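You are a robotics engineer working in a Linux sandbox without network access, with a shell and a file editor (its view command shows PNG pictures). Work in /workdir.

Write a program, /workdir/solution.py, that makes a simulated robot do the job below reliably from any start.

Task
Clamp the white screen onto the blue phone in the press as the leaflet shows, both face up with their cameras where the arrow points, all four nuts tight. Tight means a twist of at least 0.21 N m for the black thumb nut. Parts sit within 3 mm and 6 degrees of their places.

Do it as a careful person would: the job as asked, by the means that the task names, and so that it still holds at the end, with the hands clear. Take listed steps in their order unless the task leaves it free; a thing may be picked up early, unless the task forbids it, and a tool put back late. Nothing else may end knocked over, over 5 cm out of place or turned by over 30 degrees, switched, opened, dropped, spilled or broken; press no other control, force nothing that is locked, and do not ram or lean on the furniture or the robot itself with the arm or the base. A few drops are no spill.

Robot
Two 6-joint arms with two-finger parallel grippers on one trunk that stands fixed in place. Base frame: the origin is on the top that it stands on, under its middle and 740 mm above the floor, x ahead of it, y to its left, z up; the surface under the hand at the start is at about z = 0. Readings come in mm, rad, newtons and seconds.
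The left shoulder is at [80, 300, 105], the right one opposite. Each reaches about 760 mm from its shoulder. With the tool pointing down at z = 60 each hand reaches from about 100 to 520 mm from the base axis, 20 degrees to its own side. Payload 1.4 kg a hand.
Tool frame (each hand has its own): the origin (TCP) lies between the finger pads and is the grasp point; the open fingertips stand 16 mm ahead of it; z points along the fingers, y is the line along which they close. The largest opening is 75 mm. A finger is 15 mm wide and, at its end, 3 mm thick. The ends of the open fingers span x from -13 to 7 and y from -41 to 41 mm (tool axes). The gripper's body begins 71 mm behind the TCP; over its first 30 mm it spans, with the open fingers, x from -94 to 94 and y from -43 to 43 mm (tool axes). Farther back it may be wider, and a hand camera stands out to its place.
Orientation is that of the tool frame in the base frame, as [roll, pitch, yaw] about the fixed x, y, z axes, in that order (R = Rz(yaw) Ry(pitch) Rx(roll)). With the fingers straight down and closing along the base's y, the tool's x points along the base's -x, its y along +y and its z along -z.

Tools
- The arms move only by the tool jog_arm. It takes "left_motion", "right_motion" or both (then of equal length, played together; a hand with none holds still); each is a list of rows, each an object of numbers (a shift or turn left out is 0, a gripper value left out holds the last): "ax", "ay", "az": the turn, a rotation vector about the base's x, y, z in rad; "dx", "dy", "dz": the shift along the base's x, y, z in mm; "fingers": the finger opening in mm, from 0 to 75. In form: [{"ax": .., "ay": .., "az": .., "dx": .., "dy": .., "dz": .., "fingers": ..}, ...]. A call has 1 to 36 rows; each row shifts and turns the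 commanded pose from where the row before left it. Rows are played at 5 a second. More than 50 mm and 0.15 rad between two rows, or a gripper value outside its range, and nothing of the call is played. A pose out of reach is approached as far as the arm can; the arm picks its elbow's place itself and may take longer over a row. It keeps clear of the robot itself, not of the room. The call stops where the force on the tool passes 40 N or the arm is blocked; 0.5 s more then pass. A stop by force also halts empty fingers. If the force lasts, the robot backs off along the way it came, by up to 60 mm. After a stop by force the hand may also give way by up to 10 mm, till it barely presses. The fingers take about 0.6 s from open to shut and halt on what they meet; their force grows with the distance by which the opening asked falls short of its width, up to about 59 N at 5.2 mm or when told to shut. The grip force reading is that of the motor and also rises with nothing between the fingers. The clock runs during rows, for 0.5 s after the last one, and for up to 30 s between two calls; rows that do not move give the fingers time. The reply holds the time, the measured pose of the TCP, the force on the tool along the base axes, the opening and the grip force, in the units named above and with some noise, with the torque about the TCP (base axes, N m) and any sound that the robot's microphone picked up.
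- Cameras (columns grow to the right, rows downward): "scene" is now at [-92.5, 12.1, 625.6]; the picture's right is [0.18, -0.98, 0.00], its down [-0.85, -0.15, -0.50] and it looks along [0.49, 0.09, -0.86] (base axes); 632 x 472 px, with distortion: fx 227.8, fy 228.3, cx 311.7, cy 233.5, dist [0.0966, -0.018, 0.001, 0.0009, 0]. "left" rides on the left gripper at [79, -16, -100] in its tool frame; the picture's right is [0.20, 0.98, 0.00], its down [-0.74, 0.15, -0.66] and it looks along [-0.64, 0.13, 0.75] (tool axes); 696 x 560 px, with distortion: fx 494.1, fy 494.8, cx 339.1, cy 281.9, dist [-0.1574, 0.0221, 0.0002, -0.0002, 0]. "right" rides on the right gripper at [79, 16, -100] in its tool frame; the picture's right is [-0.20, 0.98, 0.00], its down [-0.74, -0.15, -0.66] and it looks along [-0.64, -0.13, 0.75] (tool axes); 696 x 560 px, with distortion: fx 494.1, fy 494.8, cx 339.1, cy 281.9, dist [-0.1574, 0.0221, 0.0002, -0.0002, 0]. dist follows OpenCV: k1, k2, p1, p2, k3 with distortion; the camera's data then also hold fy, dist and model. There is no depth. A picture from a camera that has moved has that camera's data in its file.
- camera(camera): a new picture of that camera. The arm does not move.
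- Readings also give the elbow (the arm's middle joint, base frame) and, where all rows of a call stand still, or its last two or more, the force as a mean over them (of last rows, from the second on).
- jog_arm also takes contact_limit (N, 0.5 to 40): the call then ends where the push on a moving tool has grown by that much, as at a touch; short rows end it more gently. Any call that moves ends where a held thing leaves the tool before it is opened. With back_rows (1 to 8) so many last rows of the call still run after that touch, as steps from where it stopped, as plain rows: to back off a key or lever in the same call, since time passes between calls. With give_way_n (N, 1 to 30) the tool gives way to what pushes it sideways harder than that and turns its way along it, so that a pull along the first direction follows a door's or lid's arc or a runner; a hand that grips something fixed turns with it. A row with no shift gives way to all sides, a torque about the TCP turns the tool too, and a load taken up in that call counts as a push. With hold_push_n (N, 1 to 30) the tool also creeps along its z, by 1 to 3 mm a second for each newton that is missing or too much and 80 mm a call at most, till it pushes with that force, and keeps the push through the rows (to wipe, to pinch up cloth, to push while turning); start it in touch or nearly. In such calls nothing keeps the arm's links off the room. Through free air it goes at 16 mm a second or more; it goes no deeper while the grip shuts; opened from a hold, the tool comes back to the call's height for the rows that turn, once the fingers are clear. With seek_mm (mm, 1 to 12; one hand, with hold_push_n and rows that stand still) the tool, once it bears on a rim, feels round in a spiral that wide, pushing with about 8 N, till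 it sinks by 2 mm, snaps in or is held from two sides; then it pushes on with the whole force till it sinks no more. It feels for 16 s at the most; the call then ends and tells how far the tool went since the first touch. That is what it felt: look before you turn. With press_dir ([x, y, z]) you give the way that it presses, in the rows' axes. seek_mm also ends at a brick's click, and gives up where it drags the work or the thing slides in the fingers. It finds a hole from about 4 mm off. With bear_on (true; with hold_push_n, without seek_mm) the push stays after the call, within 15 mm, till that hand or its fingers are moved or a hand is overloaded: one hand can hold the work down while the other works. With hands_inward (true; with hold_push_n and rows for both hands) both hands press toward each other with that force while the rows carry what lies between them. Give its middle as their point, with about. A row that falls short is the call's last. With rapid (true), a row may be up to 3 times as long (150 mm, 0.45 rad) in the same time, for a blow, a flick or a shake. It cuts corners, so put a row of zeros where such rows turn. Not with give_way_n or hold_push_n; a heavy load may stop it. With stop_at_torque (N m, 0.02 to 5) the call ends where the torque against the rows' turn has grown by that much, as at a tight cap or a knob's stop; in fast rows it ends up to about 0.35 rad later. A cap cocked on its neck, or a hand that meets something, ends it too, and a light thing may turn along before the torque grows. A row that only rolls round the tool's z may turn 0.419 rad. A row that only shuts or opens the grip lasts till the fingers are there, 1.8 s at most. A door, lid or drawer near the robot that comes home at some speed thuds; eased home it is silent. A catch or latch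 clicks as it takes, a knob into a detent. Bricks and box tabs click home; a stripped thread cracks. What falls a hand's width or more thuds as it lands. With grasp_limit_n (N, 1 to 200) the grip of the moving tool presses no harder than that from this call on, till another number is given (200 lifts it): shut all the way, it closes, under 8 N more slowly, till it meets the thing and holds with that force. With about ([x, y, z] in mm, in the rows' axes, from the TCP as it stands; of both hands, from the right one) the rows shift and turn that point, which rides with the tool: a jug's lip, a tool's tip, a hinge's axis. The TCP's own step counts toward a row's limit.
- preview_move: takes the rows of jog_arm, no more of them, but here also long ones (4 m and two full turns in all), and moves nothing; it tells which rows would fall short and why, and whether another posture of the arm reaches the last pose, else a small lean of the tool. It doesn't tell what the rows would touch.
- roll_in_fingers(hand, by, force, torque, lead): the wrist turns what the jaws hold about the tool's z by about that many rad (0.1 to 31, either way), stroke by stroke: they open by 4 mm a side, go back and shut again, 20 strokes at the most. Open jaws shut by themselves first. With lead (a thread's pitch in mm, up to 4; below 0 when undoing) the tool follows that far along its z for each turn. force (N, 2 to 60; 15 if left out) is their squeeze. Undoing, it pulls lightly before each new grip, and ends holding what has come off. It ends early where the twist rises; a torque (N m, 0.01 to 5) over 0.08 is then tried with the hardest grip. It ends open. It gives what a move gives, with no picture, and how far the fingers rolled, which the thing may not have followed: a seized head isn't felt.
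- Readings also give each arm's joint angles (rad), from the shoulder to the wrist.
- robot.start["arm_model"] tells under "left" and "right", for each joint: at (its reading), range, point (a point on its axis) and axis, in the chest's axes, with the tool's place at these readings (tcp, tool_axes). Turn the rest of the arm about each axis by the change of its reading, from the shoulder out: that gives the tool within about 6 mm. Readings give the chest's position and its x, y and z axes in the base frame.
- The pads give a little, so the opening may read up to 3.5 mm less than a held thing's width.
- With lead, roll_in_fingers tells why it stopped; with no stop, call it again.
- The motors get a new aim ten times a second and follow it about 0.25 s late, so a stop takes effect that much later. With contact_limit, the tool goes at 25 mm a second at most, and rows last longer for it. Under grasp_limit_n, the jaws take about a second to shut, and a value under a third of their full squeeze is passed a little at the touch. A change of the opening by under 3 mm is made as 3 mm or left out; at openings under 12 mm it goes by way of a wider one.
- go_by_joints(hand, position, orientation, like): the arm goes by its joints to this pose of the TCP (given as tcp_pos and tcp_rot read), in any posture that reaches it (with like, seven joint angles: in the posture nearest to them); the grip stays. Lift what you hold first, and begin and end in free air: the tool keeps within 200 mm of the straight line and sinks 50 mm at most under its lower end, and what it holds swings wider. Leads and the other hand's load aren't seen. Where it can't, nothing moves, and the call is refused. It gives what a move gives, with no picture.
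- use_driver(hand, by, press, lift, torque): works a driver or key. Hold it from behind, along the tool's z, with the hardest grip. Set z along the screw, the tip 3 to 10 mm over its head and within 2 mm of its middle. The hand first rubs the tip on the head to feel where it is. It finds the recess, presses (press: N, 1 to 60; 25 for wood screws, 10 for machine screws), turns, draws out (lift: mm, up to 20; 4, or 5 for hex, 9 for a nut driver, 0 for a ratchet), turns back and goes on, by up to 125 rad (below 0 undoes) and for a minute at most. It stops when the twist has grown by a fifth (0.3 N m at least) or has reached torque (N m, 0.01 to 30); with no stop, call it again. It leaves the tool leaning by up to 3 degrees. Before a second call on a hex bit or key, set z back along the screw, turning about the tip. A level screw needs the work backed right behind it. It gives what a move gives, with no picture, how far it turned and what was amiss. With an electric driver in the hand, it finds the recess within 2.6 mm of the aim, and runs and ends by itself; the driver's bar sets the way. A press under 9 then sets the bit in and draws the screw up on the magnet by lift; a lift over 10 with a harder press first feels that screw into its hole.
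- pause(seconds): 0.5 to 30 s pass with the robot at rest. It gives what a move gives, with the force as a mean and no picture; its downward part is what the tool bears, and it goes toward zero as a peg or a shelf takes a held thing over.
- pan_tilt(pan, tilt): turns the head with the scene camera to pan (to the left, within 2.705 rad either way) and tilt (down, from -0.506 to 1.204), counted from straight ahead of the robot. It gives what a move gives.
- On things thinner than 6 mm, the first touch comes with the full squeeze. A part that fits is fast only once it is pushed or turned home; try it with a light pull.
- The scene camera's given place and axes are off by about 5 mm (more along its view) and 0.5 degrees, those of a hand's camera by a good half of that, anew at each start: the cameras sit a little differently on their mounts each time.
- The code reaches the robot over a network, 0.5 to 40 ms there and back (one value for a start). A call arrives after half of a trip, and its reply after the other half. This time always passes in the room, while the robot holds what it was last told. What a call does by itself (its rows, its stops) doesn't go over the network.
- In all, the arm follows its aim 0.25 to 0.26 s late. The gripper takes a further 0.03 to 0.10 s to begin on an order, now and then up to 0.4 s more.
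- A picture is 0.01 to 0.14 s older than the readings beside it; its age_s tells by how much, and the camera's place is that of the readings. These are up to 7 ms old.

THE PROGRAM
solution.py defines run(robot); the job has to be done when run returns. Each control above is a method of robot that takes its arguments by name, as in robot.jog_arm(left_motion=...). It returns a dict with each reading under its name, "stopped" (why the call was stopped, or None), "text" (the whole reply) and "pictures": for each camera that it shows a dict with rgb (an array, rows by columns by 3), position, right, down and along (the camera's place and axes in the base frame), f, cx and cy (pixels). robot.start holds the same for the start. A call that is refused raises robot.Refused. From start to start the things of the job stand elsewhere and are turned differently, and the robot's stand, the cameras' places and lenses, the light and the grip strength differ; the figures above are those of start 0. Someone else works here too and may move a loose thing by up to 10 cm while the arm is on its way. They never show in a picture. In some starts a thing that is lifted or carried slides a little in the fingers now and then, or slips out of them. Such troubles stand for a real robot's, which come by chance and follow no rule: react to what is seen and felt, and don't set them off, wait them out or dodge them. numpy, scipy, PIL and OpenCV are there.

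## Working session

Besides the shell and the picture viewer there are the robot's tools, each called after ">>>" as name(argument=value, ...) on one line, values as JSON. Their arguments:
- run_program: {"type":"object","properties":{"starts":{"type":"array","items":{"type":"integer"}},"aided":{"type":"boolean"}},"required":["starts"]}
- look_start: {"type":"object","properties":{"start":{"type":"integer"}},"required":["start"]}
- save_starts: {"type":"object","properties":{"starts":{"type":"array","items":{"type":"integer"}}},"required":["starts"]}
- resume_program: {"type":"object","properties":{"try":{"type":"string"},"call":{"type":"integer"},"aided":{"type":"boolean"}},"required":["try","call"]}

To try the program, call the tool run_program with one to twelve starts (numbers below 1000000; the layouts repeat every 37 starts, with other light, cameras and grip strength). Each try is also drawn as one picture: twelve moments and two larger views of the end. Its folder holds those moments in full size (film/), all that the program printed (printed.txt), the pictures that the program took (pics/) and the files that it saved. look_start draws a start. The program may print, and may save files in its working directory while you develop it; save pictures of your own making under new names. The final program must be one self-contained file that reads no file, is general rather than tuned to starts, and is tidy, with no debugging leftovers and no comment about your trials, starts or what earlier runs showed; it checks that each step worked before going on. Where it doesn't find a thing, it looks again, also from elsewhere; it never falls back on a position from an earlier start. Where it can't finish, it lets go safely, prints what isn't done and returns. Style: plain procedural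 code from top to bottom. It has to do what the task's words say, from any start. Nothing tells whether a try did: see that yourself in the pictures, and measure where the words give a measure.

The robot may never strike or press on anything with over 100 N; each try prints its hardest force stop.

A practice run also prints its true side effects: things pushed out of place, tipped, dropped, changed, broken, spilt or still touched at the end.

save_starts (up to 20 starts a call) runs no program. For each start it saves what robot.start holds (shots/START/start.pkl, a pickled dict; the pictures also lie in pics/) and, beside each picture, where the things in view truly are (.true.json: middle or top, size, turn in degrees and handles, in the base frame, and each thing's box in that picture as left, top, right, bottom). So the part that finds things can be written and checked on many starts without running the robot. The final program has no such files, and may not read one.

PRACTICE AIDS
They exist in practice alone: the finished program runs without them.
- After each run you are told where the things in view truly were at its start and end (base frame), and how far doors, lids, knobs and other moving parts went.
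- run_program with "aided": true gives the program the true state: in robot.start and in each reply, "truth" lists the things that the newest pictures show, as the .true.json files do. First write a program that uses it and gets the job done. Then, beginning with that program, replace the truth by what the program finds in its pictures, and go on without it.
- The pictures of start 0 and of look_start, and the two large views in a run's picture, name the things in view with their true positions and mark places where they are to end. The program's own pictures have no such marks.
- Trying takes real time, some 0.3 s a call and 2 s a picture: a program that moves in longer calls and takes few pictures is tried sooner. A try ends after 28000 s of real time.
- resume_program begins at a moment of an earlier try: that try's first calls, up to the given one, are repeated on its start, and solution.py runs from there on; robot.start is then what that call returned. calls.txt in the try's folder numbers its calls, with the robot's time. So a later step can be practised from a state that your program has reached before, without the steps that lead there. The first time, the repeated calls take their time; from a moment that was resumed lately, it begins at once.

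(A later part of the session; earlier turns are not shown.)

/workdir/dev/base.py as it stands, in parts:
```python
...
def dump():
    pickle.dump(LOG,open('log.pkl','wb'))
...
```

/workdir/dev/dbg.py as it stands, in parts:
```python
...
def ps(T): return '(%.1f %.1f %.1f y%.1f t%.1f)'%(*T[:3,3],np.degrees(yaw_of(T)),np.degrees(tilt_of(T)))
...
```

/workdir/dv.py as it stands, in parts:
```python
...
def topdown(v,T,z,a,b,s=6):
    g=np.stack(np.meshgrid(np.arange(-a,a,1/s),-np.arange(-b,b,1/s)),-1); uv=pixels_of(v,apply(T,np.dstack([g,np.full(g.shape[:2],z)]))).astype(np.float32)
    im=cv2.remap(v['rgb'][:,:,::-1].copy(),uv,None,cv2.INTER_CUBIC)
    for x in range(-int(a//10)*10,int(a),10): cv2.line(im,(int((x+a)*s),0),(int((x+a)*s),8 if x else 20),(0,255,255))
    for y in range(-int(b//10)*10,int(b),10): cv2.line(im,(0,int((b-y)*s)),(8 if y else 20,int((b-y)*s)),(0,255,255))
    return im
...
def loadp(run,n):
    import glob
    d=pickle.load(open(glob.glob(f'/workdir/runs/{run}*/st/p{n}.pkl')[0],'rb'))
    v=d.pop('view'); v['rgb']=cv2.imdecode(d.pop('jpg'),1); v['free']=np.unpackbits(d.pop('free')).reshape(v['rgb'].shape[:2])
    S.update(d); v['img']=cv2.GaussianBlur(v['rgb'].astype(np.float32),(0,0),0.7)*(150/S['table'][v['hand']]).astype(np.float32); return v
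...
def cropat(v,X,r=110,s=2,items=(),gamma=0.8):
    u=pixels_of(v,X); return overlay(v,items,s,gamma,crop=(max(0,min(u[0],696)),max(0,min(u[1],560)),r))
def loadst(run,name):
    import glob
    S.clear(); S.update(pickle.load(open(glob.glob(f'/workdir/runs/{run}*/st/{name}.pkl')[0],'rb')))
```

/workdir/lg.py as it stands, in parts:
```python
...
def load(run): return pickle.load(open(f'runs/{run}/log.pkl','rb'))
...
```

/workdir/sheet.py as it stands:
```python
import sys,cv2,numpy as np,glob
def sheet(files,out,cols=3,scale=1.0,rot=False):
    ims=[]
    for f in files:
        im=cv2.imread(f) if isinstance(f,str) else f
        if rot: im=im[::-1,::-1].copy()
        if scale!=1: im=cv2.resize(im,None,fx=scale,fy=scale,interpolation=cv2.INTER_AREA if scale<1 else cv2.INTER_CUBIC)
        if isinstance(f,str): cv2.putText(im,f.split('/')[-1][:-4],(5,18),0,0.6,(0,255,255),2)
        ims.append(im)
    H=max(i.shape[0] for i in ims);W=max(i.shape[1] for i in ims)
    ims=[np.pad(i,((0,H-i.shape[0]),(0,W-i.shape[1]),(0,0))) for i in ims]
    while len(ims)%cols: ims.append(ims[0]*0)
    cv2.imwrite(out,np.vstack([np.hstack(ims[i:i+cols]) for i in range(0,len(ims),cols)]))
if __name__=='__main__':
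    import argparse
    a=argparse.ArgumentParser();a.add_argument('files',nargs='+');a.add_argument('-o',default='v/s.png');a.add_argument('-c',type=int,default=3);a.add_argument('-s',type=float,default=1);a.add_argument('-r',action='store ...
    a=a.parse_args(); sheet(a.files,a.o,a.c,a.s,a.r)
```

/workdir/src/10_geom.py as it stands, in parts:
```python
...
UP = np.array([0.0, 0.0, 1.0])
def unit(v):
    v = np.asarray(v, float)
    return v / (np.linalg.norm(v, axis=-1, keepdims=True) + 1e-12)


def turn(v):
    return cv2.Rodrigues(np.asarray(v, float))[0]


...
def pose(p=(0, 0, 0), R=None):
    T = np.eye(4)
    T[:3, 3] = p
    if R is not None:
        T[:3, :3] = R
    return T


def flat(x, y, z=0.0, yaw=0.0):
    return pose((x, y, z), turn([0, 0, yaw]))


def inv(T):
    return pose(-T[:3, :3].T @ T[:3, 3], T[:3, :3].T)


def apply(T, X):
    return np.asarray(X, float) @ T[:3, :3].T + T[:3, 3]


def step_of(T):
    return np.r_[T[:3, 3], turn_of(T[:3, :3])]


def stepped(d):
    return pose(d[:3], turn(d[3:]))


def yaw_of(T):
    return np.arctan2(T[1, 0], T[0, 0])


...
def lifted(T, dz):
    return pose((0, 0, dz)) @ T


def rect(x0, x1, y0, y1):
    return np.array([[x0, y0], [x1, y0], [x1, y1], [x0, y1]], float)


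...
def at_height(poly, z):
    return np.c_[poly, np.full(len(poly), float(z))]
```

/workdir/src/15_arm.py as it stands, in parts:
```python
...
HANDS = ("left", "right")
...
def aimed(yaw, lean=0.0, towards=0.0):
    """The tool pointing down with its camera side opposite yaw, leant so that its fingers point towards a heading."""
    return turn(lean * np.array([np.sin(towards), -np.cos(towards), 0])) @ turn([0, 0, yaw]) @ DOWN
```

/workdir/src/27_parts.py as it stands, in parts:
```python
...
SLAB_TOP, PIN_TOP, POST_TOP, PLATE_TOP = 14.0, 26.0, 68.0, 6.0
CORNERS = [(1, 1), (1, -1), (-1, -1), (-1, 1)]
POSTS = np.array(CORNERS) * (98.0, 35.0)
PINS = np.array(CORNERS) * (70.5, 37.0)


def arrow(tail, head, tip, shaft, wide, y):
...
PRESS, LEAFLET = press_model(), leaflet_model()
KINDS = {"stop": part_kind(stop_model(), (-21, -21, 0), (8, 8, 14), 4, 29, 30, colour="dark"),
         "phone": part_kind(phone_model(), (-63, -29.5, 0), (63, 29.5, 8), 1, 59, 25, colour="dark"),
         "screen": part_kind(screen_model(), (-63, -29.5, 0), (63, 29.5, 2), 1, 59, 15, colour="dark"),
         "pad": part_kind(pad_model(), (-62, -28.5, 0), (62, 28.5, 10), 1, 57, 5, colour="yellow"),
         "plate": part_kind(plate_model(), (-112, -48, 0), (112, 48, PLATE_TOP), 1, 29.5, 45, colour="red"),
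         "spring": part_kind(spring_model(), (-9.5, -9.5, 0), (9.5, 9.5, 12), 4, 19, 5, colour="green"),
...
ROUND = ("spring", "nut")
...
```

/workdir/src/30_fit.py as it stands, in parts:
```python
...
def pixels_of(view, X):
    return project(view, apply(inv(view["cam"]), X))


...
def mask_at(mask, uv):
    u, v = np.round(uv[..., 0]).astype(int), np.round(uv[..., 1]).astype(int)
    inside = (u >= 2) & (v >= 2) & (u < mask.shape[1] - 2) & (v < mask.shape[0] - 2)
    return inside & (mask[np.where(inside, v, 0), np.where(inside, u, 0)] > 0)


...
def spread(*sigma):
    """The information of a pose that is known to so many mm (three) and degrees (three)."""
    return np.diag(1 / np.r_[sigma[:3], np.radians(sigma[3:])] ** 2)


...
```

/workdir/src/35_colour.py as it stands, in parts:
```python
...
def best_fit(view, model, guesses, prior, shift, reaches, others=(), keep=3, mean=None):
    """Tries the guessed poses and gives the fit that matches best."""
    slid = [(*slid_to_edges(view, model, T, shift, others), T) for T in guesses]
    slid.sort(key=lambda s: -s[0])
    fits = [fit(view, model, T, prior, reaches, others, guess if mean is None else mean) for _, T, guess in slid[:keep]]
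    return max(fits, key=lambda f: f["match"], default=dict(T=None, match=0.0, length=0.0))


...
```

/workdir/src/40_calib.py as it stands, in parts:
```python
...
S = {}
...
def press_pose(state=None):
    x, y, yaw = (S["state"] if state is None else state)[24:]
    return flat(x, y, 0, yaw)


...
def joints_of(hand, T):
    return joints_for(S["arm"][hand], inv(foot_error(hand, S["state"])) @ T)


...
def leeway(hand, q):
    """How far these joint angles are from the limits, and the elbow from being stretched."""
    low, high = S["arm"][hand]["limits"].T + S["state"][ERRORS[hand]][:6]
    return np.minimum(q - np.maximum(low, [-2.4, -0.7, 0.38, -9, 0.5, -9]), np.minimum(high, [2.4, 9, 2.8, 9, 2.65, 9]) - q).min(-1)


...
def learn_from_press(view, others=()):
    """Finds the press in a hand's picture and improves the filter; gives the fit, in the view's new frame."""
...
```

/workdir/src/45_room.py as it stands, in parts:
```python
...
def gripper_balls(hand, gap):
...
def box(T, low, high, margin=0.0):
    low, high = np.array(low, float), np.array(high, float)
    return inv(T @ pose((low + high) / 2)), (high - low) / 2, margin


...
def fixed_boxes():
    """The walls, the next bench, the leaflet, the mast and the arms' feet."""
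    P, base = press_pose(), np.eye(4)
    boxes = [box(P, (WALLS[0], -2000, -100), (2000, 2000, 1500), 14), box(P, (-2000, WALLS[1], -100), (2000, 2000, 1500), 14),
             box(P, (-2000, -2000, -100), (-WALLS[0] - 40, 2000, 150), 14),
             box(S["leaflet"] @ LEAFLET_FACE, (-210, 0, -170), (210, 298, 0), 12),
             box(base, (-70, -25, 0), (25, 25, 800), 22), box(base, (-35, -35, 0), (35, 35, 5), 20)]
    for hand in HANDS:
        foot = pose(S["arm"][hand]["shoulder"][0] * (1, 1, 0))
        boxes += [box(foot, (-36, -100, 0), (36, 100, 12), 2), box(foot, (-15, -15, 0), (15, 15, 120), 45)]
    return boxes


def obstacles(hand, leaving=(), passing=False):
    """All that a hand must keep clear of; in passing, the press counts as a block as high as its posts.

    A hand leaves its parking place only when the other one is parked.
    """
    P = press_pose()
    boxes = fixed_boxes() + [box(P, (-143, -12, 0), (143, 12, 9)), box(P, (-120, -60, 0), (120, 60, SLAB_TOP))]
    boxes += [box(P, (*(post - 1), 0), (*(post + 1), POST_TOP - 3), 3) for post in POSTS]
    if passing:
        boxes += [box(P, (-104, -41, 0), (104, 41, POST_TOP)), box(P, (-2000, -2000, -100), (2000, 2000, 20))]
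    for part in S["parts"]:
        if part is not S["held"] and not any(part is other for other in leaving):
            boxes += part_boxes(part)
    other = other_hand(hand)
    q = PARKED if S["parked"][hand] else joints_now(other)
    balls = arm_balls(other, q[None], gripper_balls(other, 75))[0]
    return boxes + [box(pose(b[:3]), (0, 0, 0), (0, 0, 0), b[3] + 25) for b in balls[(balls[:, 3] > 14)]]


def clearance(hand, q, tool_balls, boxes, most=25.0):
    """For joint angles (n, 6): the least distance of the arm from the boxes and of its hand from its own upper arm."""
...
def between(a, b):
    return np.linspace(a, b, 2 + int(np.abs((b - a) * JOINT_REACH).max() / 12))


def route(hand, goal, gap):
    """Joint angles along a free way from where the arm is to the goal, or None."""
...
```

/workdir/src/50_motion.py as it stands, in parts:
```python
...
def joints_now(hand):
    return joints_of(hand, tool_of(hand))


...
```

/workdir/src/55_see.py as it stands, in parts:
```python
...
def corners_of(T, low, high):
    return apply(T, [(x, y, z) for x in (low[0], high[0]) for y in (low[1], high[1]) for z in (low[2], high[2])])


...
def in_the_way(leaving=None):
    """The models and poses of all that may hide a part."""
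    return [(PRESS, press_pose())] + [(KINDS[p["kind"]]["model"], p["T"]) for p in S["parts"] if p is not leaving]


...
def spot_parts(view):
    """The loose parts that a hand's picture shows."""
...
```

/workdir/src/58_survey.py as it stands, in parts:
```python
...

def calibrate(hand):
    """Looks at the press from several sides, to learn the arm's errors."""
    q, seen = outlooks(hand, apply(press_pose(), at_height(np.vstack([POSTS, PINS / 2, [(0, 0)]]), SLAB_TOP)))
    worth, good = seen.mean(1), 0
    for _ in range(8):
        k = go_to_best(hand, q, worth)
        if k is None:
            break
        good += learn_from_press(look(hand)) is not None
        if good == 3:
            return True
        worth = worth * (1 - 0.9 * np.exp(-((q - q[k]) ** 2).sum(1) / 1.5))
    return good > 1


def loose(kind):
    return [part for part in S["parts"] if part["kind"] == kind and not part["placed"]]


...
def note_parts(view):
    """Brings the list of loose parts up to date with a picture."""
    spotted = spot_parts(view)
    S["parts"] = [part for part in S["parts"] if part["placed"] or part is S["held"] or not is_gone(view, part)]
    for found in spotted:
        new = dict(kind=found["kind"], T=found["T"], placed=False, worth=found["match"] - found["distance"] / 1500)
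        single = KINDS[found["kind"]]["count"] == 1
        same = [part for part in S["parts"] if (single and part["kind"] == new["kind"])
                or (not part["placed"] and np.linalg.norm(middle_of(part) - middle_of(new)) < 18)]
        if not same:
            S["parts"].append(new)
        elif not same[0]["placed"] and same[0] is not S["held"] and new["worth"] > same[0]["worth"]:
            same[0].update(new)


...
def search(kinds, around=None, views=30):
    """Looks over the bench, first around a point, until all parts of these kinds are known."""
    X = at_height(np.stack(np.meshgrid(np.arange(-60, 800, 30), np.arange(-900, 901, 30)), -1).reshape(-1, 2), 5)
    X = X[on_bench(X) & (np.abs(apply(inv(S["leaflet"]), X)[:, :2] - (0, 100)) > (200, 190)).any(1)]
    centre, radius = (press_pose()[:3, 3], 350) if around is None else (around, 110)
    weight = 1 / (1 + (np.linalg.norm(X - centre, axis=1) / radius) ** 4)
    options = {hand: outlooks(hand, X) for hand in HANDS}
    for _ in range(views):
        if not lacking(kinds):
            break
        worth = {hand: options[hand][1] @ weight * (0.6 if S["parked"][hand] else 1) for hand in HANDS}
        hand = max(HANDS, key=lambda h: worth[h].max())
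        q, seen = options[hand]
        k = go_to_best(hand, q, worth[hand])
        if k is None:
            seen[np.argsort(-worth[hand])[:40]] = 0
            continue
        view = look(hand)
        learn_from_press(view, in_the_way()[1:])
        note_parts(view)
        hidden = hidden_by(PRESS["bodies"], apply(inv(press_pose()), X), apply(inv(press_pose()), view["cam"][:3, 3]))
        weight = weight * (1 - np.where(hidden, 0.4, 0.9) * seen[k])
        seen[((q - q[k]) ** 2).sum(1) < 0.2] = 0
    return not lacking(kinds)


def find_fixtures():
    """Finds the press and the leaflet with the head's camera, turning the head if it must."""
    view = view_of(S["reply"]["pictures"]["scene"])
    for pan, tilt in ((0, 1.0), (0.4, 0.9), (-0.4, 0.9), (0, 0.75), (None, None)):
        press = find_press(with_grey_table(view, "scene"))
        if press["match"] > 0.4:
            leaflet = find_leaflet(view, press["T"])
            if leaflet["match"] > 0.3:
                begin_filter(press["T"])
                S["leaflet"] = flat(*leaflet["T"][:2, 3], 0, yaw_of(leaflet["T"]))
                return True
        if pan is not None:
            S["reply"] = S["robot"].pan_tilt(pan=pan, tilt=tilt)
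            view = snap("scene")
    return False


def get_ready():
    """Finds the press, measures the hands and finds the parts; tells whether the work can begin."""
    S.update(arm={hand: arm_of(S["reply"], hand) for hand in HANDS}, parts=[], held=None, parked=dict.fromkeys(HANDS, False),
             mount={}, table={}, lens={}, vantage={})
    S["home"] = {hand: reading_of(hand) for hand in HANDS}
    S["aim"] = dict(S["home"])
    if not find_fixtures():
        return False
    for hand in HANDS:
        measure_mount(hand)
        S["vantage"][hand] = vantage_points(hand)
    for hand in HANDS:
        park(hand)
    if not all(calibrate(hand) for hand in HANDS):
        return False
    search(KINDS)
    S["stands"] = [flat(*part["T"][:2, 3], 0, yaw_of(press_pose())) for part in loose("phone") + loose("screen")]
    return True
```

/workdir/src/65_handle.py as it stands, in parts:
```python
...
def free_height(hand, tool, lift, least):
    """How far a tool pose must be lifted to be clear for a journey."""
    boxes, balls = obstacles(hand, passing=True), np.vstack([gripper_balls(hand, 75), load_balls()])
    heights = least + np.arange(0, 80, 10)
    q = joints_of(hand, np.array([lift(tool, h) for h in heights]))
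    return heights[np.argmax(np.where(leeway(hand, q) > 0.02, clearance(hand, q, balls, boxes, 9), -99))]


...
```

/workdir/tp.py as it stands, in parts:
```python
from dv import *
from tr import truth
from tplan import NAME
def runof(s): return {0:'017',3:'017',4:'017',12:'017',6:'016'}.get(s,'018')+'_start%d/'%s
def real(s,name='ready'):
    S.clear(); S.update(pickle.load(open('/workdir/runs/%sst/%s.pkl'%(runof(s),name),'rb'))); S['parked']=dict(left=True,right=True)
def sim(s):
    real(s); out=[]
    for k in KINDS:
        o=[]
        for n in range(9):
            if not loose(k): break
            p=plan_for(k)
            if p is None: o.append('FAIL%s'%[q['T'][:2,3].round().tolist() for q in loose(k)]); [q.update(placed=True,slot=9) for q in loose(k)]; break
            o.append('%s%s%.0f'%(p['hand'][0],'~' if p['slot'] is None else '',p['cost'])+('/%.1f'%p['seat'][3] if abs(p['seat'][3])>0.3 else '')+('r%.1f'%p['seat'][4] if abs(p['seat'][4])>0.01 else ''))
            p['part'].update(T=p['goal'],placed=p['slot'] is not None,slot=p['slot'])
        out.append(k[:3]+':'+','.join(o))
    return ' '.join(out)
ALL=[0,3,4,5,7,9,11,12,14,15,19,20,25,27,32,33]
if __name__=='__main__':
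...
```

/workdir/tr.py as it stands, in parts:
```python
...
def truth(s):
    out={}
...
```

```bash
cd /workdir; cat > t36.py <<'E'
from dv import *
import re
ims=[]
for run in ('016_start6','017_start4','017_start12','015_start1'):
    best=[]
    for f in glob.glob(f'runs/{run}/st/p[0-9]*.pkl'):
        n=int(re.findall(r'p(\d+)',f)[-1]); d=pickle.load(open(f,'rb'))
        if any(p['kind']=='screen' and not p['placed'] and p['T'][2,3]<15 for p in d['parts']) or n<45: continue
        v=loadp(run,n); X=apply(press_pose(),at_height(rect(-260,-10,100,155),0))
        for k,x in enumerate((-60,-210)):
            X=apply(press_pose(),at_height(rect(x-50,x+50,100,155),0))
            if mask_at(v['free'],pixels_of(v,X)).sum()>=3 and (apply(inv(v['cam']),X)[:,2]>50).all(): best.append((k,np.linalg.norm(X.mean(0)-v['cam'][:3,3]),n))
    for k,x in enumerate((-60,-210)):
        b=sorted(q for q in best if q[0]==k)
        if b:
            v=loadp(run,b[0][2]); print(run,k,b[0]); im=topdown(v,press_pose()@flat(x,125),0,70,45,4); ims.append(im)
sheet(ims,'v/s.png',3)
E
python t36.py
```

```text
016_start6 0 (0, np.float64(247.44334360877818), 123)
016_start6 1 (1, np.float64(268.0535325931145), 163)
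017_start12 0 (0, np.float64(304.90980759395336), 64)
```

View /workdir/v/s.png

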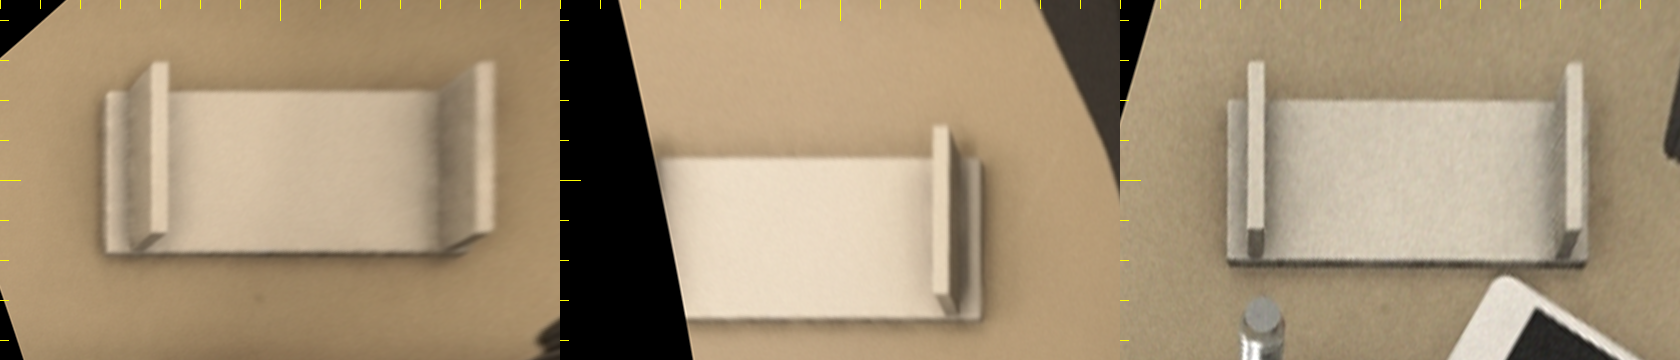

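```bash
cd /workdir; cat > t37.py <<'E'
from tp import *
import re
def see_leaflet(view):
    L,doubt=S['leaflet'],S['leaflet doubt']
    shift=int(np.clip(2.5*np.sqrt(np.trace(doubt[:3,:3])),6,40))
    found=best_fit(view,LEAFLET,[L],np.linalg.inv(doubt),shift,(9,6,4,3,2,2),mean=L)
    if found['match']>0.5 and found['length']>200:
        noise=np.linalg.inv(found['info']/20+spread(99,99,99,30,30,30))+np.linalg.inv(spread(2,2,2,0.4,0.4,0.4))
        gain=doubt@np.linalg.inv(doubt+noise)
        L=L@stepped(gain@step_of(inv(L)@found['T']))
        S['leaflet'],S['leaflet doubt']=flat(*L[:2,3],0,yaw_of(L)),doubt-gain@doubt+np.linalg.inv(spread(.2,.2,.3,.05,.05,.02))
    return found
for s in ALL:
    real(s); lf=[t for t in truth(s) if t['name']=='leaflet']; L=inv(press_pose())@S['leaflet']; L0=L.copy(); D=np.linalg.inv(spread(10,7,2,0.5,0.5,2)); n=S['D']['pics']; tr=apply(inv(press_pose()),lf[0]['centre']).round(1) if lf else ''; ty=(lf[0]['yaw']-np.degrees(yaw_of(press_pose()))) if lf else 0; ph=ps(inv(press_pose())@loose('phone')[0]['T'])
    o=[]
    for k in range(1,n+1):
        if not glob.glob(f'runs/{runof(s)}st/p{k}.pkl'): continue
        v=loadp(runof(s)[:-1]+'/..'+'/'+runof(s)[:-1],k) if 0 else loadp(runof(s)[:-1].replace('start','start')+'@',k) if 0 else None
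        d=pickle.load(open(f'runs/{runof(s)}st/p{k}.pkl','rb')); v=d.pop('view'); v['rgb']=cv2.imdecode(d.pop('jpg'),1); v['free']=np.unpackbits(d.pop('free')).reshape(v['rgb'].shape[:2]); S.update(d); v['img']=cv2.GaussianBlur(v['rgb'].astype(np.float32),(0,0),0.7)*(150/S['table'][v['hand']]).astype(np.float32)
        if not S['parts'] and k<13: continue
        S['leaflet']=press_pose()@L; S['leaflet doubt']=D; f=see_leaflet(v); L=inv(press_pose())@S['leaflet']; D=S['leaflet doubt']
        if f['length']>0: o.append('%.1f/%d'%(f['match'],f['length']))
    print(s,ps(L0),'->',ps(L),tr,'%.1f'%ty,np.sqrt(np.diag(D))[[0,1,5]]*[1,1,57],' '.join(o[:7]),'PH',ph)
E
python t37.py
```

```text
0 (22.1 270.3 0.0 y-1.8 t0.0) -> (20.4 274.7 0.0 y-1.3 t0.0)  0.0 [1.08 1.25 0.36] 0.7/526 0.7/260 0.8/382 0.7/644 1.0/130 1.0/174 0.6/630 PH (-233.4 111.6 9.7 y0.7 t0.1)
3 (-21.3 298.1 0.0 y0.2 t0.0) -> (-23.5 297.4 0.0 y0.4 t0.0)  0.0 [1.04 1.29 0.37] 0.8/497 0.8/379 0.8/401 0.7/641 0.7/734 1.0/143 0.6/228 PH (-232.5 132.0 8.1 y-9.4 t15.9)
4 (-20.3 288.2 0.0 y0.4 t0.0) -> (-17.2 292.9 0.0 y0.0 t0.0)  0.0 [1.17 1.67 0.55] 0.7/570 0.7/786 0.5/210 0.9/290 1.0/63 1.0/234 PH (-228.5 110.0 10.4 y38.4 t0.3)
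5 (-1.9 287.5 0.0 y0.4 t0.0) -> (-1.0 295.3 0.0 y0.4 t0.0)  0.0 [1.35 1.42 0.35] 0.7/560 0.9/183 0.8/184 0.8/509 0.7/638 0.9/315 0.8/366 PH (-212.2 134.1 9.2 y8.5 t15.7)
7 (-95.4 282.4 0.0 y1.4 t0.0) -> (-90.7 295.2 0.0 y-0.1 t0.0) [-89.5 293.6 133. ] 0.3 [1.36 1.54 0.36] 0.8/295 0.8/406 0.7/249 0.6/371 0.6/138 0.7/929 0.9/176 PH (-210.6 90.1 9.0 y-2.8 t0.2)
9 (-46.5 288.3 0.0 y0.1 t0.0) -> (-45.3 294.5 0.0 y0.2 t0.0) [-45.9 292.  133. ] 0.1 [1.17 1.45 0.38] 0.7/762 0.6/331 0.7/681 0.7/270 0.7/678 1.0/197 1.0/145 PH (-229.3 133.0 7.6 y-13.9 t13.8)
11 (46.2 283.7 0.0 y-2.6 t0.0) -> (34.4 292.4 0.0 y-0.1 t0.0) [ 32.6 291.2 133. ] 0.1 [1.19 1.55 0.39] 0.7/213 0.8/205 0.8/165 0.7/394 1.0/266 1.0/232 0.7/749 PH (-223.1 102.4 10.2 y-4.3 t0.6)
12 (-8.0 286.7 0.0 y2.0 t0.0) -> (0.9 295.1 0.0 y0.3 t0.0) [ -1.  293.5 133. ] -0.0 [1.31 1.44 0.42] 0.7/672 0.7/261 0.7/788 0.6/208 0.7/170 0.8/509 0.7/286 PH (-213.4 89.6 9.5 y-18.9 t12.5)
14 (-15.1 284.6 0.0 y1.0 t0.0) -> (0.1 294.7 0.0 y0.3 t0.0)  0.0 [1.34 1.73 0.56] 0.6/612 0.7/289 0.7/797 0.7/351 PH (-207.6 97.9 6.3 y-3.4 t0.2)
15 (-83.8 268.4 0.0 y1.8 t0.0) -> (-80.6 276.2 0.0 y1.3 t0.0)  0.0 [1.01 1.32 0.38] 0.7/524 0.8/226 0.9/222 0.8/438 0.6/215 0.8/227 1.0/152 PH (-220.7 115.9 9.1 y-10.1 t0.3)
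19 (7.1 272.1 0.0 y1.9 t0.0) -> (20.3 280.9 0.0 y1.3 t0.0) [ 18.3 277.6 133. ] 1.2 [1.2  1.52 0.51] 0.7/912 0.6/314 0.7/273 0.9/513 0.6/63 0.7/507 PH (-210.0 83.7 7.1 y8.3 t12.9)
20 (-40.5 275.3 0.0 y-2.4 t0.0) -> (-24.1 282.3 0.0 y-3.5 t0.0)  0.0 [1.41 1.8  0.59] 0.7/647 0.6/346 0.7/561 PH (-231.6 115.1 8.9 y-0.5 t0.6)
25 (0.7 289.8 0.0 y-0.7 t0.0) -> (0.5 298.0 0.0 y-0.5 t0.0) [  0.8 295.9 133. ] -1.1 [1.04 1.05 0.3 ] 0.7/342 0.7/782 0.6/242 0.6/229 1.0/193 0.7/638 0.9/467 PH (-221.4 -18.0 -2.2 y12.5 t0.8)
27 (-112.5 268.5 0.0 y-1.4 t0.0) -> (-106.6 278.3 0.0 y-1.9 t0.0) [-105.7  278.6  133. ] -2.0 [1.49 1.48 0.32] 0.7/591 0.9/233 1.0/118 0.9/422 0.9/668 0.9/229 PH (-207.5 119.6 9.2 y-3.1 t0.5)
32 (-18.9 286.6 0.0 y0.7 t0.0) -> (-16.2 293.3 0.0 y0.0 t0.0)  0.0 [1.28 1.81 0.53] 0.6/725 0.8/302 0.8/250 0.7/281 PH (-206.7 112.8 9.2 y3.2 t0.6)
33 (-15.3 275.9 0.0 y-3.9 t0.0) -> (-17.7 287.2 0.0 y-3.7 t0.0)  0.0 [1.2  1.29 0.34] 0.7/364 0.8/177 0.8/220 0.8/457 0.8/179 0.8/653 0.6/613 PH (-265.5 70.4 5.7 y-31.6 t12.6)
```

```bash
cd /workdir; cp -r src src_bak1; cat > src/60_plan.py <<'E'

# ---------------------------------------------------------------- choosing grips
# A grip is the tool's pose in the part's frame. A seat names a grip: the point (x, y) between the pads, and the
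# tool's yaw, its lean about the line along which it closes, and its roll. Goals are poses of a part.

NEVER = 1e6
PAD_POINT = np.array([-1.5, 0, 11])
LEANS = (0, 0.13, 0.26, 0.39, 0.52, 0.62, 0.7, 0.77, -0.13, -0.26, -0.39, -0.5)
ROLLS = (0.1, -0.1, 0.2, -0.2, 0.28, -0.28)
TIP_HEIGHT = {"screen": 1.5, "plate": 15.0}


def slots_of(kind):
    """The places of the parts of a kind, in the press's frame."""
    if kind == "stop":
        return [flat(*pin, SLAB_TOP, -k * np.pi / 2) for k, pin in enumerate(PINS)]
    if kind in ROUND:
        return [flat(*post, 40 if kind == "spring" else 59) for post in POSTS]
    return [flat(0, 0, {"phone": SLAB_TOP, "screen": 22, "pad": 24, "plate": 34}[kind])]


def free_slots(kind):
    taken = [part["slot"] for part in S["parts"] if part["kind"] == kind and part["placed"]]
    return [k for k in range(KINDS[kind]["count"]) if k not in taken]


def alike(kind, goal):
    """All poses that are as good as this one."""
    count = 24 if kind in ROUND else 2 if kind in ("pad", "plate") else 1
    return np.array([goal @ flat(0, 0, 0, a) for a in np.arange(count) * 2 * np.pi / count])


def tips_of(gap):
    return np.array([(x, side * (gap / 2 + y), 16.1) for side in (1, -1) for x in (-6.6, 5.8) for y in (0, 2.8)])


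def lowest_of(part):
    kind = KINDS[part["kind"]]
    return corners_of(part["T"], kind["low"] + (1, 1, 0), kind["high"] - (1, 1, 0))[:, 2].min()


def grip_at(seat, gap, height):
    """The grip for a seat, with the lowest fingertip at a height."""
    x, y, yaw, lean, roll = seat
    R = turn([0, 0, yaw]) @ turn([roll, 0, 0]) @ aimed(0, lean)
    grip = pose((x, y, 0) - R @ PAD_POINT, R)
    return lifted(grip, height - apply(grip, tips_of(gap))[:, 2].min())


def tool_on(part, seat):
    """The tool's pose for taking a part by a seat; the fingertips stay above what the part rests on."""
    width, height = KINDS[part["kind"]]["width"], TIP_HEIGHT.get(part["kind"], 2.5)
    tool = part["T"] @ grip_at(seat, width, height)
    return lifted(tool, max(0, lowest_of(part) + min(height, 2.5) - apply(tool, tips_of(width))[:, 2].min()))


def seats_for(part, rolls):
    """The ways to take a part, and what speaks against each."""
    kind = part["kind"]
    if kind == "stop":
        spots = [(-2, -6.5, 0), (-2, -6.5, np.pi), (-6.5, -2, np.pi / 2), (-6.5, -2, -np.pi / 2)]
    elif kind in ROUND or kind == "plate":
        spots = [(0, 0, a) for a in np.arange(24) * np.pi / 12]
    else:
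        spots = [(x, 0, a) for x in (0, -14, 14, -26, 26) for a in (0, np.pi)]
    leans = LEANS + ((0.85,) if kind == "plate" else ())
    seats = np.array([(*spot, lean, roll) for spot in spots for lean in leans for roll in rolls])
    off_middle = (seats[:, 0] / 16) ** 2 * (kind != "stop")
    return seats, 3 * np.abs(seats[:, 3]) + 4 * seats[:, 3] ** 4 + off_middle + 60 * seats[:, 4] ** 2


def backed(tools, height):
    """Tool poses drawn up by a height, and a little back where they lean."""
    tools, way = tools.copy(), UP - tools[..., :3, 2]
    tools[..., :3, 3] += height * way / way[..., 2:]
    return tools


def cost_of(hand, stages, gap, boxes, least=0.0):
    """What speaks against taking the tool through the stages; each stage holds a pose for every choice."""
    q = joints_of(hand, np.array(stages))
    room = leeway(hand, q).min(0)
    cost, good = np.full(len(room), NEVER), np.flatnonzero(room > 0.05)
    if len(good):
        clear = clearance(hand, q[:, good].reshape(-1, 6), gripper_balls(hand, gap), boxes, 8)
        clear = clear.reshape(len(stages), -1).min(0)
        cost[good] = np.where(clear > least, 6 * np.maximum(0.35 - room[good], 0) + (8 - clear) ** 2 / 14, NEVER)
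    return cost


def cost_of_failures(hand, part, tools):
    """Speaks against tool poses that are like those that have failed on this part."""
    cost = np.zeros(len(tools))
    for failed_hand, failed in part["failed"]:
        unlike = 2 * np.linalg.norm((tools - failed)[:, :3, :3], axis=(1, 2))
        cost += 3 * (failed_hand == hand) * np.exp(-unlike - np.linalg.norm((tools - failed)[:, :3, 3], axis=1) / 25)
    return cost


def hover_height(goal):
    return max(POST_TOP + 12 - goal[2, 3], 14) if goal[2, 3] > 5 else 35


def best_goal(hand, part, grip, goal, boxes):
    """For a part held by this grip: the cost of the best of the alike goals, and that goal."""
    goals, high = alike(part["kind"], goal), hover_height(goal)
    stages = [lifted(goals @ grip, h) for h in (4 if part["kind"] == "screen" else 1.5, high / 3, high)]
    cost = cost_of(hand, stages, KINDS[part["kind"]]["width"] + 6, boxes)
    return cost.min(), goals[np.argmin(cost)]


def pick_options(hand, part, rolls=(0,)):
    """The seats by which a hand can take a part: cost, seat and opening, the best first."""
    seats, dislike = seats_for(part, rolls)
    tools, boxes = np.array([tool_on(part, seat) for seat in seats]), obstacles(hand, [part])
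    gaps = np.minimum(KINDS[part["kind"]]["width"] + np.array([16, 10, 6, 4]), 75)
    stages = [backed(tools, h) for h in (0, 14, 40)]
    costs = np.array([cost_of(hand, stages, gap, boxes) + extra for gap, extra in zip(gaps, (0, 0.8, 2.5, 4))])
    cost = costs.min(0) + dislike + cost_of_failures(hand, part, tools)
    return [(cost[k], seats[k], gaps[np.argmin(costs[:, k])]) for k in np.argsort(cost) if cost[k] < NEVER]


def direct_plan(part, goal, options):
    """The best way to take a part to a goal in one grip, given each hand's options."""
    best = dict(cost=NEVER)
    for hand in HANDS:
        boxes, tried = obstacles(hand, [part]), set()
        for cost, seat, gap in options[hand]:
            cost += 0.3 * S["parked"][hand]
            if cost < best["cost"] and not (part["kind"] in ROUND and tuple(seat[3:]) in tried):
                tried.add(tuple(seat[3:]))
                cost += best_goal(hand, part, inv(part["T"]) @ tool_on(part, seat), goal, boxes)[0]
                if cost < best["cost"]:
                    best = dict(cost=cost, hand=hand, seat=seat, gap=gap, goal=goal, part=part, tool=tool_on)
    return best


def free_spots(part):
    """Poses in which a part may lie on the bench with room all round, the handiest first."""
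    kind, draw = KINDS[part["kind"]], np.random.default_rng(0)
    spots = np.array([flat(x, y, 0, a) for x, y, a in draw.uniform((110, -480, -np.pi), (520, 480, np.pi), (3000, 3))])
    outline = [(x, y, 4) for x in np.linspace(kind["low"][0], kind["high"][0], 2 + int(kind["high"][0] / 12))
               for y in np.linspace(kind["low"][1], kind["high"][1], 2 + int(kind["high"][1] / 12))]
    X = np.array(outline) @ np.swapaxes(spots[:, :3, :3], 1, 2) + spots[:, None, :3, 3]
    room = np.full(len(spots), 40.0)
    for into, half, margin in obstacles(HANDS[0], [part]) + [box(press_pose() @ T, *STAND) for T in STANDS]:
        room = np.minimum(room, np.linalg.norm(np.maximum(np.abs(apply(into, X)) - half, 0), axis=-1).min(1) - margin)
    far = np.linalg.norm(spots[:, :3, 3] - (press_pose()[:3, 3] + part["T"][:3, 3]) / 2, axis=1)
    return spots[room > 12][np.argsort((far - 6 * room)[room > 12])]


def relay_plan(part, goal):
    """The best way to lay a part down where it can be taken better; a small one may be taken askew for that."""
    best, found = dict(cost=NEVER), 0
    rolls = (0,) + ROLLS * (KINDS[part["kind"]]["count"] > 1)
    options = {hand: pick_options(hand, part, rolls)[:30] for hand in HANDS}
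    for spot in free_spots(part)[:250]:
        first = direct_plan(part, spot, options)
        if first["cost"] < best["cost"]:
            kept, part["T"] = part["T"], spot
            first["cost"] += direct_plan(part, goal, {hand: pick_options(hand, part) for hand in HANDS})["cost"]
            part["T"] = kept
            found += first["cost"] < NEVER
            best = min(best, first, key=lambda plan: plan["cost"])
        if found == 8:
            break
    return dict(best, slot=None)


def leans_on_stand(part):
    """Whether a phone or a screen has slid off its stand, so that one long edge is on the bench."""
    return part["kind"] in ("phone", "screen") and abs(part["T"][2, 1]) > 0.14 and lowest_of(part) < 5


def tool_beside(part, seat):
    """The tool's pose with one finger just outside the low edge of a leaning part; seat[1] is the room left there."""
    x, room, yaw, lean, _ = seat
    kind, side = KINDS[part["kind"]], np.sign(part["T"][2, 1])
    edge = apply(part["T"], (x, -side * kind["high"][1], kind["high"][2]))
    grip = grip_at((0, side * (SHOVE_GAP / 2 - room), yaw, lean, 0.04 * side * np.cos(yaw)), SHOVE_GAP, 1.5)
    return flat(*edge[:2], lowest_of(part), yaw_of(part["T"])) @ grip


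def shove_of(part):
    """The shift that brings a leaning part's middle well over its stand."""
    slope = part["T"][2, 1]
    return pose(unit(part["T"][:3, 1] * (1, 1, 0)) * np.sign(slope) * min(STAND[1][2] / abs(slope) - 15, 40))


def shove_plan(part):
    """The best way to push a leaning part back onto its stand."""
    best = dict(cost=NEVER)
    seats = np.array([(x, room, yaw, lean, 0) for x in (0, -12, 12, -24, 24, -36, 36) for room in (4, 2.5, 1.2)
                      for yaw in (0, np.pi) for lean in LEANS])
    tools = np.array([tool_beside(part, seat) for seat in seats])
    stages = [backed(T, h) for T in (tools, shove_of(part) @ tools) for h in (0, 14, 40)]
    for hand in HANDS:
        cost = cost_of(hand, stages, SHOVE_GAP, obstacles(hand, [part]), -1) + cost_of_failures(hand, part, tools)
        cost += 5 * np.abs(seats[:, 3]) + (seats[:, 0] / 18) ** 2 + 5 / seats[:, 1]
        if cost.min() < best["cost"]:
            best = dict(cost=cost.min(), hand=hand, seat=seats[np.argmin(cost)], gap=SHOVE_GAP, part=part, tool=tool_beside)
    return best


def plan_for(kind):
    """Which loose part of a kind goes next, to which slot, and how."""
    parts, slots = loose(kind), free_slots(kind)
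    goals = [press_pose() @ slots_of(kind)[k] for k in slots]
    plans = []
    for part in parts:
        options = {hand: pick_options(hand, part) for hand in HANDS}
        plans.append([direct_plan(part, goal, options) for goal in goals])
    costs = np.array([[min(plan["cost"], 20) for plan in row] for row in plans])
    for i, j in sorted(zip(*linear_sum_assignment(costs)), key=lambda pair: costs[pair]):
        part, plan = parts[i], dict(plans[i][j], slot=slots[j])
        if leans_on_stand(part) and (kind == "screen" or plan["cost"] > 5):
            shove = shove_plan(part)
            if shove["cost"] < NEVER:
                return shove
        if plan["cost"] > (NEVER - 1 if kind == "screen" else 9):
            plan = min(plan, relay_plan(part, goals[j]), key=lambda p: p["cost"] + 2 * (p["slot"] is None))
        if plan["cost"] < NEVER:
            return plan
    return None
E
python - <<'E'
import re
def sub(f,a,b):
    s=open(f).read(); assert a in s,(f,a); open(f,'w').write(s.replace(a,b))
sub('src/60_plan.py','TIP_HEIGHT = {"screen": 1.5, "plate": 15.0}\n','TIP_HEIGHT = {"screen": 1.5, "plate": 15.0}\nSHOVE_GAP = 68\n')
sub('src/27_parts.py','PINS = np.array(CORNERS) * (70.5, 37.0)\n','PINS = np.array(CORNERS) * (70.5, 37.0)\nSTANDS, STAND = [flat(-60, 125), flat(-220, 110)], ((-45, -20, 0), (45, 20, 11))  # of screen and phone, by the press\n')
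sub('src/45_room.py','''    P, base = press_pose(), np.eye(4)
''','''    P, base = press_pose(), np.eye(4)
    doubt = np.sqrt(np.diag(S["leaflet doubt"]))
''')
sub('src/45_room.py','(210, 298, 0), 12),','(210, 298, 0), 2 + 1.5 * max(doubt[:2])),')
sub('src/45_room.py','box(foot, (-36, -100, 0), (36, 100, 12), 2)','box(foot, (-36, -100, -20), (36, 100, 2))')
sub('src/45_room.py','''    if passing:
''','''    boxes += [box(P @ T, (x - 2, -20, 0), (x + 2, 20, STAND[1][2])) for T in STANDS for x in (-38, 38)]
    if passing:
''')
sub('src/58_survey.py','''                S["leaflet"] = flat(*leaflet["T"][:2, 3], 0, yaw_of(leaflet["T"]))
''','''                S["leaflet"] = flat(*leaflet["T"][:2, 3], 0, yaw_of(leaflet["T"]))
                S["leaflet doubt"] = np.linalg.inv(spread(10, 7, 2, 0.5, 0.5, 2))
''')
sub('src/58_survey.py','''def calibrate(hand):''','''def see_leaflet(view):
    """Improves the leaflet's pose with what a hand's picture shows of it."""
    T, doubt = S["leaflet"], S["leaflet doubt"]
    shift = int(np.clip(2.5 * np.sqrt(np.trace(doubt[:3, :3])), 6, 40))
    found = best_fit(view, LEAFLET, [T], np.linalg.inv(doubt), shift, (9, 6, 4, 3, 2, 2), mean=T)
    if found["match"] > 0.5 and found["length"] > 200:
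        noise = np.linalg.inv(found["info"] / 20 + spread(99, 99, 99, 30, 30, 30)) + np.linalg.inv(spread(2, 2, 2, 0.4, 0.4, 0.4))
        gain = doubt @ np.linalg.inv(doubt + noise)
        T = T @ stepped(gain @ step_of(inv(T) @ found["T"]))
        S["leaflet"], S["leaflet doubt"] = flat(*T[:2, 3], 0, yaw_of(T)), doubt - gain @ doubt


def calibrate(hand):''')
sub('src/58_survey.py','''        learn_from_press(view, in_the_way()[1:])
        note_parts(view)
        hidden''','''        learn_from_press(view, in_the_way()[1:])
        see_leaflet(view)
        note_parts(view)
        hidden''')
sub('src/58_survey.py','''    S["stands"] = [flat(*part["T"][:2, 3], 0, yaw_of(press_pose())) for part in loose("phone") + loose("screen")]
''','')
sub('src/58_survey.py','placed=False, worth=found["match"] - found["distance"] / 1500)','placed=False, failed=[], worth=found["match"] - found["distance"] / 1500)')
E
cat > fixst.py <<'E'
from tp import *
def loadv(f):
    d=pickle.load(open(f,'rb')); v=d.pop('view'); v['rgb']=cv2.imdecode(d.pop('jpg'),1); v['free']=np.unpackbits(d.pop('free')).reshape(v['rgb'].shape[:2]); S.update(d); v['img']=cv2.GaussianBlur(v['rgb'].astype(np.float32),(0,0),0.7)*(150/S['table'][v['hand']]).astype(np.float32); return v
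for s in ALL:
    real(s); L=inv(press_pose())@S['leaflet']; D=np.linalg.inv(spread(10,7,2,0.5,0.5,2)); n=S['D']['pics']
    for k in range(13,n+1):
        if not glob.glob(f'runs/{runof(s)}st/p{k}.pkl'): continue
        v=loadv(f'runs/{runof(s)}st/p{k}.pkl'); S['leaflet']=press_pose()@L; S['leaflet doubt']=D; see_leaflet(v); L=inv(press_pose())@S['leaflet']; D=S['leaflet doubt']
    d=pickle.load(open(f'runs/{runof(s)}st/ready.pkl','rb')); S.update(d); d['leaflet']=press_pose()@L; d['leaflet doubt']=D
    for p in d['parts']: p['failed']=[]
    pickle.dump(d,open(f'runs/{runof(s)}st/ready.pkl','wb'))
E
python fixst.py; python - <<'E'
s=open('tp.py').read()
s=s.replace("            o.append('%s%s%.0f'","            if p['tool'] is tool_beside:\n                o.append('%ss%.0f%s'%(p['hand'][0],p['cost'],p['seat'][[0,1,3]].tolist())); T=shove_of(p['part'])@p['part']['T']; p['part']['T']=flat(*T[:2,3],9.7,yaw_of(T)); continue\n            o.append('%s%s%.0f'")
open('tp.py','w').write(s)
E
timeout 550 python tp.py
```

```text
0 sto:l2,l2,l2,l~6r-0.2,l2/0.4 pho:l2 scr:l1 pad:l2 pla:r1 spr:l1,r2,r2,r2/0.4 nut:r1,r1,l1,l2/0.4 5s
3 sto:r1,r2,l2,r2 pho:ls2[0.0, 4.0, 0.0],l2 scr:ls3[0.0, 4.0, 0.13],l2/0.4 pad:l2 pla:r1 spr:r1,r1,r2,r2 nut:r0,r0,l1,l1 5s
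4 sto:r3,r3,r4/0.5,l6/0.6 pho:l2/0.4 scr:l2/0.4 pad:l3/0.4 pla:r2/0.5 spr:r2,r2,r2,r2/0.4 nut:r1,l1,r1,r1 4s
5 sto:l2,l2,l2,l~7r-0.3,l2 pho:ls2[0.0, 4.0, 0.0],l2 scr:l1 pad:l3/0.4 pla:r2/0.4 spr:r2,l2,l2,r2 nut:l1,r1,l1,l1 5s
7 sto:l2,l2,l2,l4/0.5 pho:l2 scr:ls7[12.0, 2.5, 0.13],l1 pad:l2 pla:r2/0.4 spr:r2,l2,r2,l3/0.4 nut:l1,l1,l1,l2/0.4 5s
9 sto:r2,l2,l2,l3/0.5 pho:ls2[0.0, 4.0, 0.0],l2 scr:rs10[24.0, 2.5, 0.0],l2/0.4 pad:l2 pla:r1 spr:r2,r2,r2,r2 nut:r1,r1,r1,l2 4s
11 sto:l2,l2,l2,l2 pho:l2 scr:FAIL[[412.0, 66.0]] pad:l5 pla:r2/0.4 spr:l1,l1,r2,l2 nut:l0,r1,r1,l2/0.4 5s
12 sto:r2,l2,l2,r3 pho:l2 scr:ls3[0.0, 4.0, 0.13],l1 pad:l2 pla:r1 spr:r2,r2,r2,l3 nut:r1,r1,r1,r1 4s
14 sto:r2,r2,r2,l~5r0.1,r2 pho:l2/0.4 scr:l2/0.4 pad:l3/0.4 pla:r6/0.8 spr:r2,r2,r2,r3/0.4 nut:r0,r1,r1,r2/0.4 4s
15 sto:l2,r2/0.4,l4,l5/-0.4 pho:l3/0.4 scr:rs7[12.0, 2.5, 0.26],r2/0.4 pad:l2/0.4 pla:r1 spr:r1,r2,r2,r2 nut:r0,r0,r1,r1 5s
19 sto:r2,r2,r2,r3 pho:r2 scr:rs2[0.0, 4.0, 0.0],l2/0.4 pad:r2/0.4 pla:r2/0.5 spr:r1,r2,r2,r2 nut:r0,r2/0.4,r2/0.5,r4/0.8 4s
20 sto:r1,r2,r2,r10/0.4 pho:l2/0.4 scr:rs6[0.0, 2.5, 0.0],r1 pad:l4/0.4 pla:r2/0.4 spr:r1,r1,r1,r4/0.7 nut:r0,r1,r1,r1 5s
25 sto:r2,l2,l3/0.4,l3 pho:l2/0.4 scr:rs5[0.0, 4.0, 0.26],r2/0.4 pad:l2/0.4 pla:r1 spr:r2,r2,r2,r3 nut:r1,r1,r1,r1 4s
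27 sto:l2,r2/0.4,l2/0.4,r3 pho:l2 scr:rs4[-12.0, 4.0, 0.26],r1 pad:l2 pla:r2/0.4 spr:r1,r2,r2,r2 nut:r0,r0,l1,r1 4s
32 sto:r2,l2,r2,l2/0.4 pho:l2 scr:r1 pad:l2 pla:r1 spr:r2,r2,r2,r5 nut:r0,r0,l1,l2 5s
33 sto:l2,l2,l2,l3 pho:l4 scr:l1 pad:l1 pla:r2/0.4 spr:l1,l2,r2,r8/0.8 nut:l1,r1,l1,r1 4s
```

```bash
cd /workdir; grep -n screen runs/018_start11/log.txt | cut -c1-150; python - <<'E'
s=open('fixst.py').read()
i=s.index('def loadv'); j=s.index('for s in ALL')
open('dv.py','a').write(s[i:j].replace("S.update(d);","S.update(d); S.setdefault('leaflet doubt',np.eye(6));"))
E
cat > t35.py <<'E'
from dv import *
import re
ims=[]
for l in open('runs/018_start11/log.txt'):
    if 'screen' in l and 'spot' in l:
        n=int(re.findall(r'p(\d+)',l)[0]); v=loadv(f'runs/018_start11/st/p{n}.pkl'); f=[f for f in spot_parts(v) if f['kind']=='screen'][0]; print(n,ps(f['T']),f['match'],f['distance'])
        ims.append(cropat(v,f['T'][:3,3],150,2,[(KINDS['screen']['model'],f['T'])]))
sheet(ims,'v/s.png',3)
E
python t35.py
```

```text
8:[29 p13] spot screen0.99@430,70 nut0.90@250,26 stop1.00@238,71 spring0.99@192,-8
10:[31 p14] spot screen0.99@412,66 phone0.93@431,343 stop1.00@237,71 stop0.97@320,505
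24:[46 p21] spot plate0.96@437,-180 screen0.84@427,70 nut0.87@248,26 nut0.97@260,-257 nut1.00@332,-233 spring0.98@164,-84 spring1.00@243,-145
13 (431.2 68.7 -2.7 y-85.6 t0.7) 0.9822597342427024 422.9526744375179
14 (412.9 66.3 7.8 y-90.1 t8.0) 0.9918355302510068 332.9489747900812
21 (429.2 68.9 -1.1 y-86.2 t1.4) 0.8310092585887362 364.6214838948633
```

View /workdir/v/s.png

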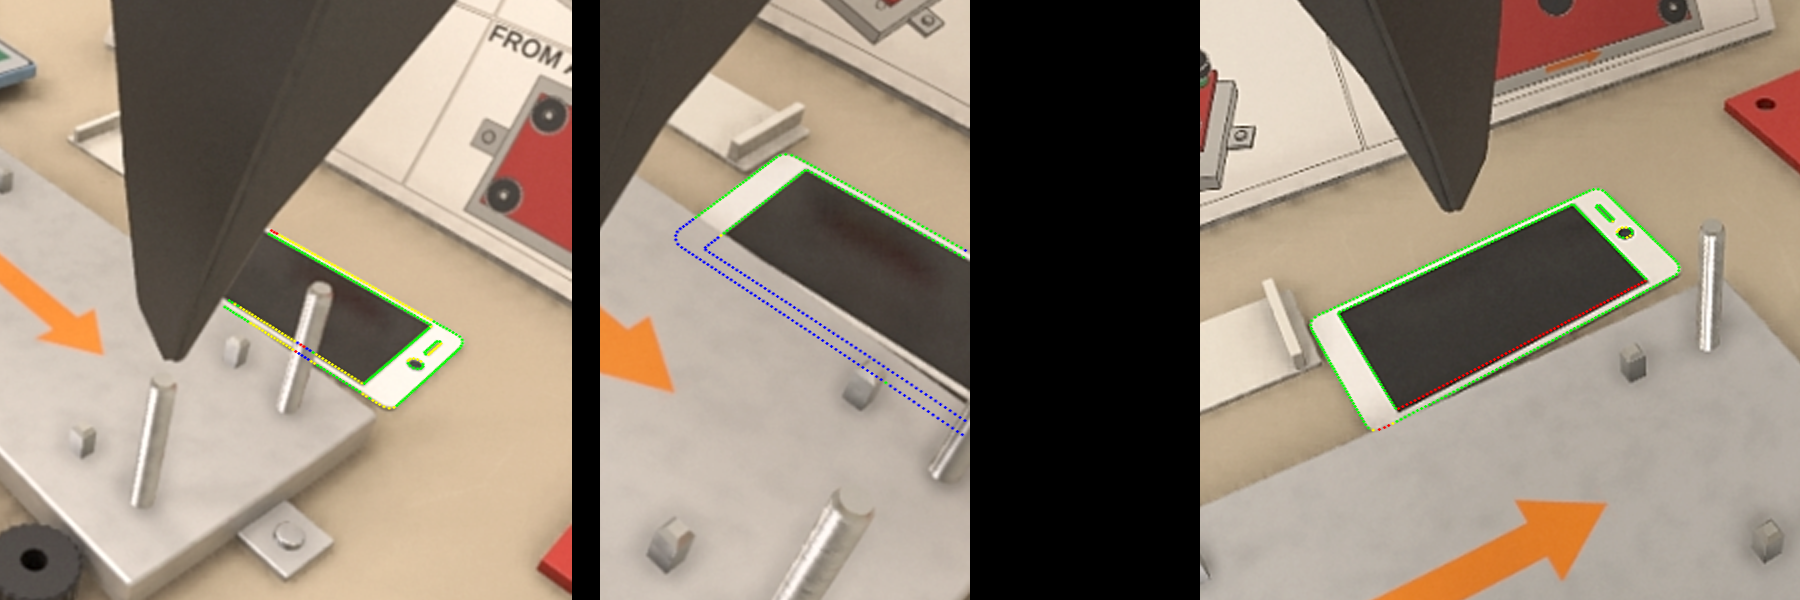

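```bash
cd /workdir; cat > t38.py <<'E'
from tp import *
loadst('017_start4','pad'); S['leaflet doubt']=np.eye(6)
for p in S['parts']: p['failed']=[]
p=plan_for('pad'); h=p['hand']; tool=tool_on(p['part'],p['seat']); T=backed(tool,free_height(h,tool,backed,45)); g=joints_of(h,T); print(p['seat'],g,joints_now(h),S['parked'],S['arm'][h]['limits'][0])
S['parked']['right']=True
b=obstacles(h,passing=True); balls=gripper_balls(h,73)
print(clearance(h,between(joints_now(h),g),balls,b).round())
t=time.time(); r=route(h,g,73); print(r is not None,time.time()-t)
E
python t38.py
```

```text
[0.   0.   3.14 0.39 0.  ] [ 2.25 -0.6   2.31  1.3   1.92  1.28] [0.98 0.68 0.98 1.1  1.64 0.18] {'left': False, 'right': True} [-2.58  3.02]
[ 21.  25.  25.  25.  25.  25.  25.  25.  25.  25.  25.  25.  20.   8.  -3. -14. -24. -34. -44. -45. -38. -31. -29. -30. -34. -41. -48. -54. -62. -68. -75. -77. -76. -85. -76. -67. -58. -49. -41.
 -32. -24. -16.  -9.  -1.   7.  14.  21.  25.  19.  11.]
False 0.2670023441314697
```

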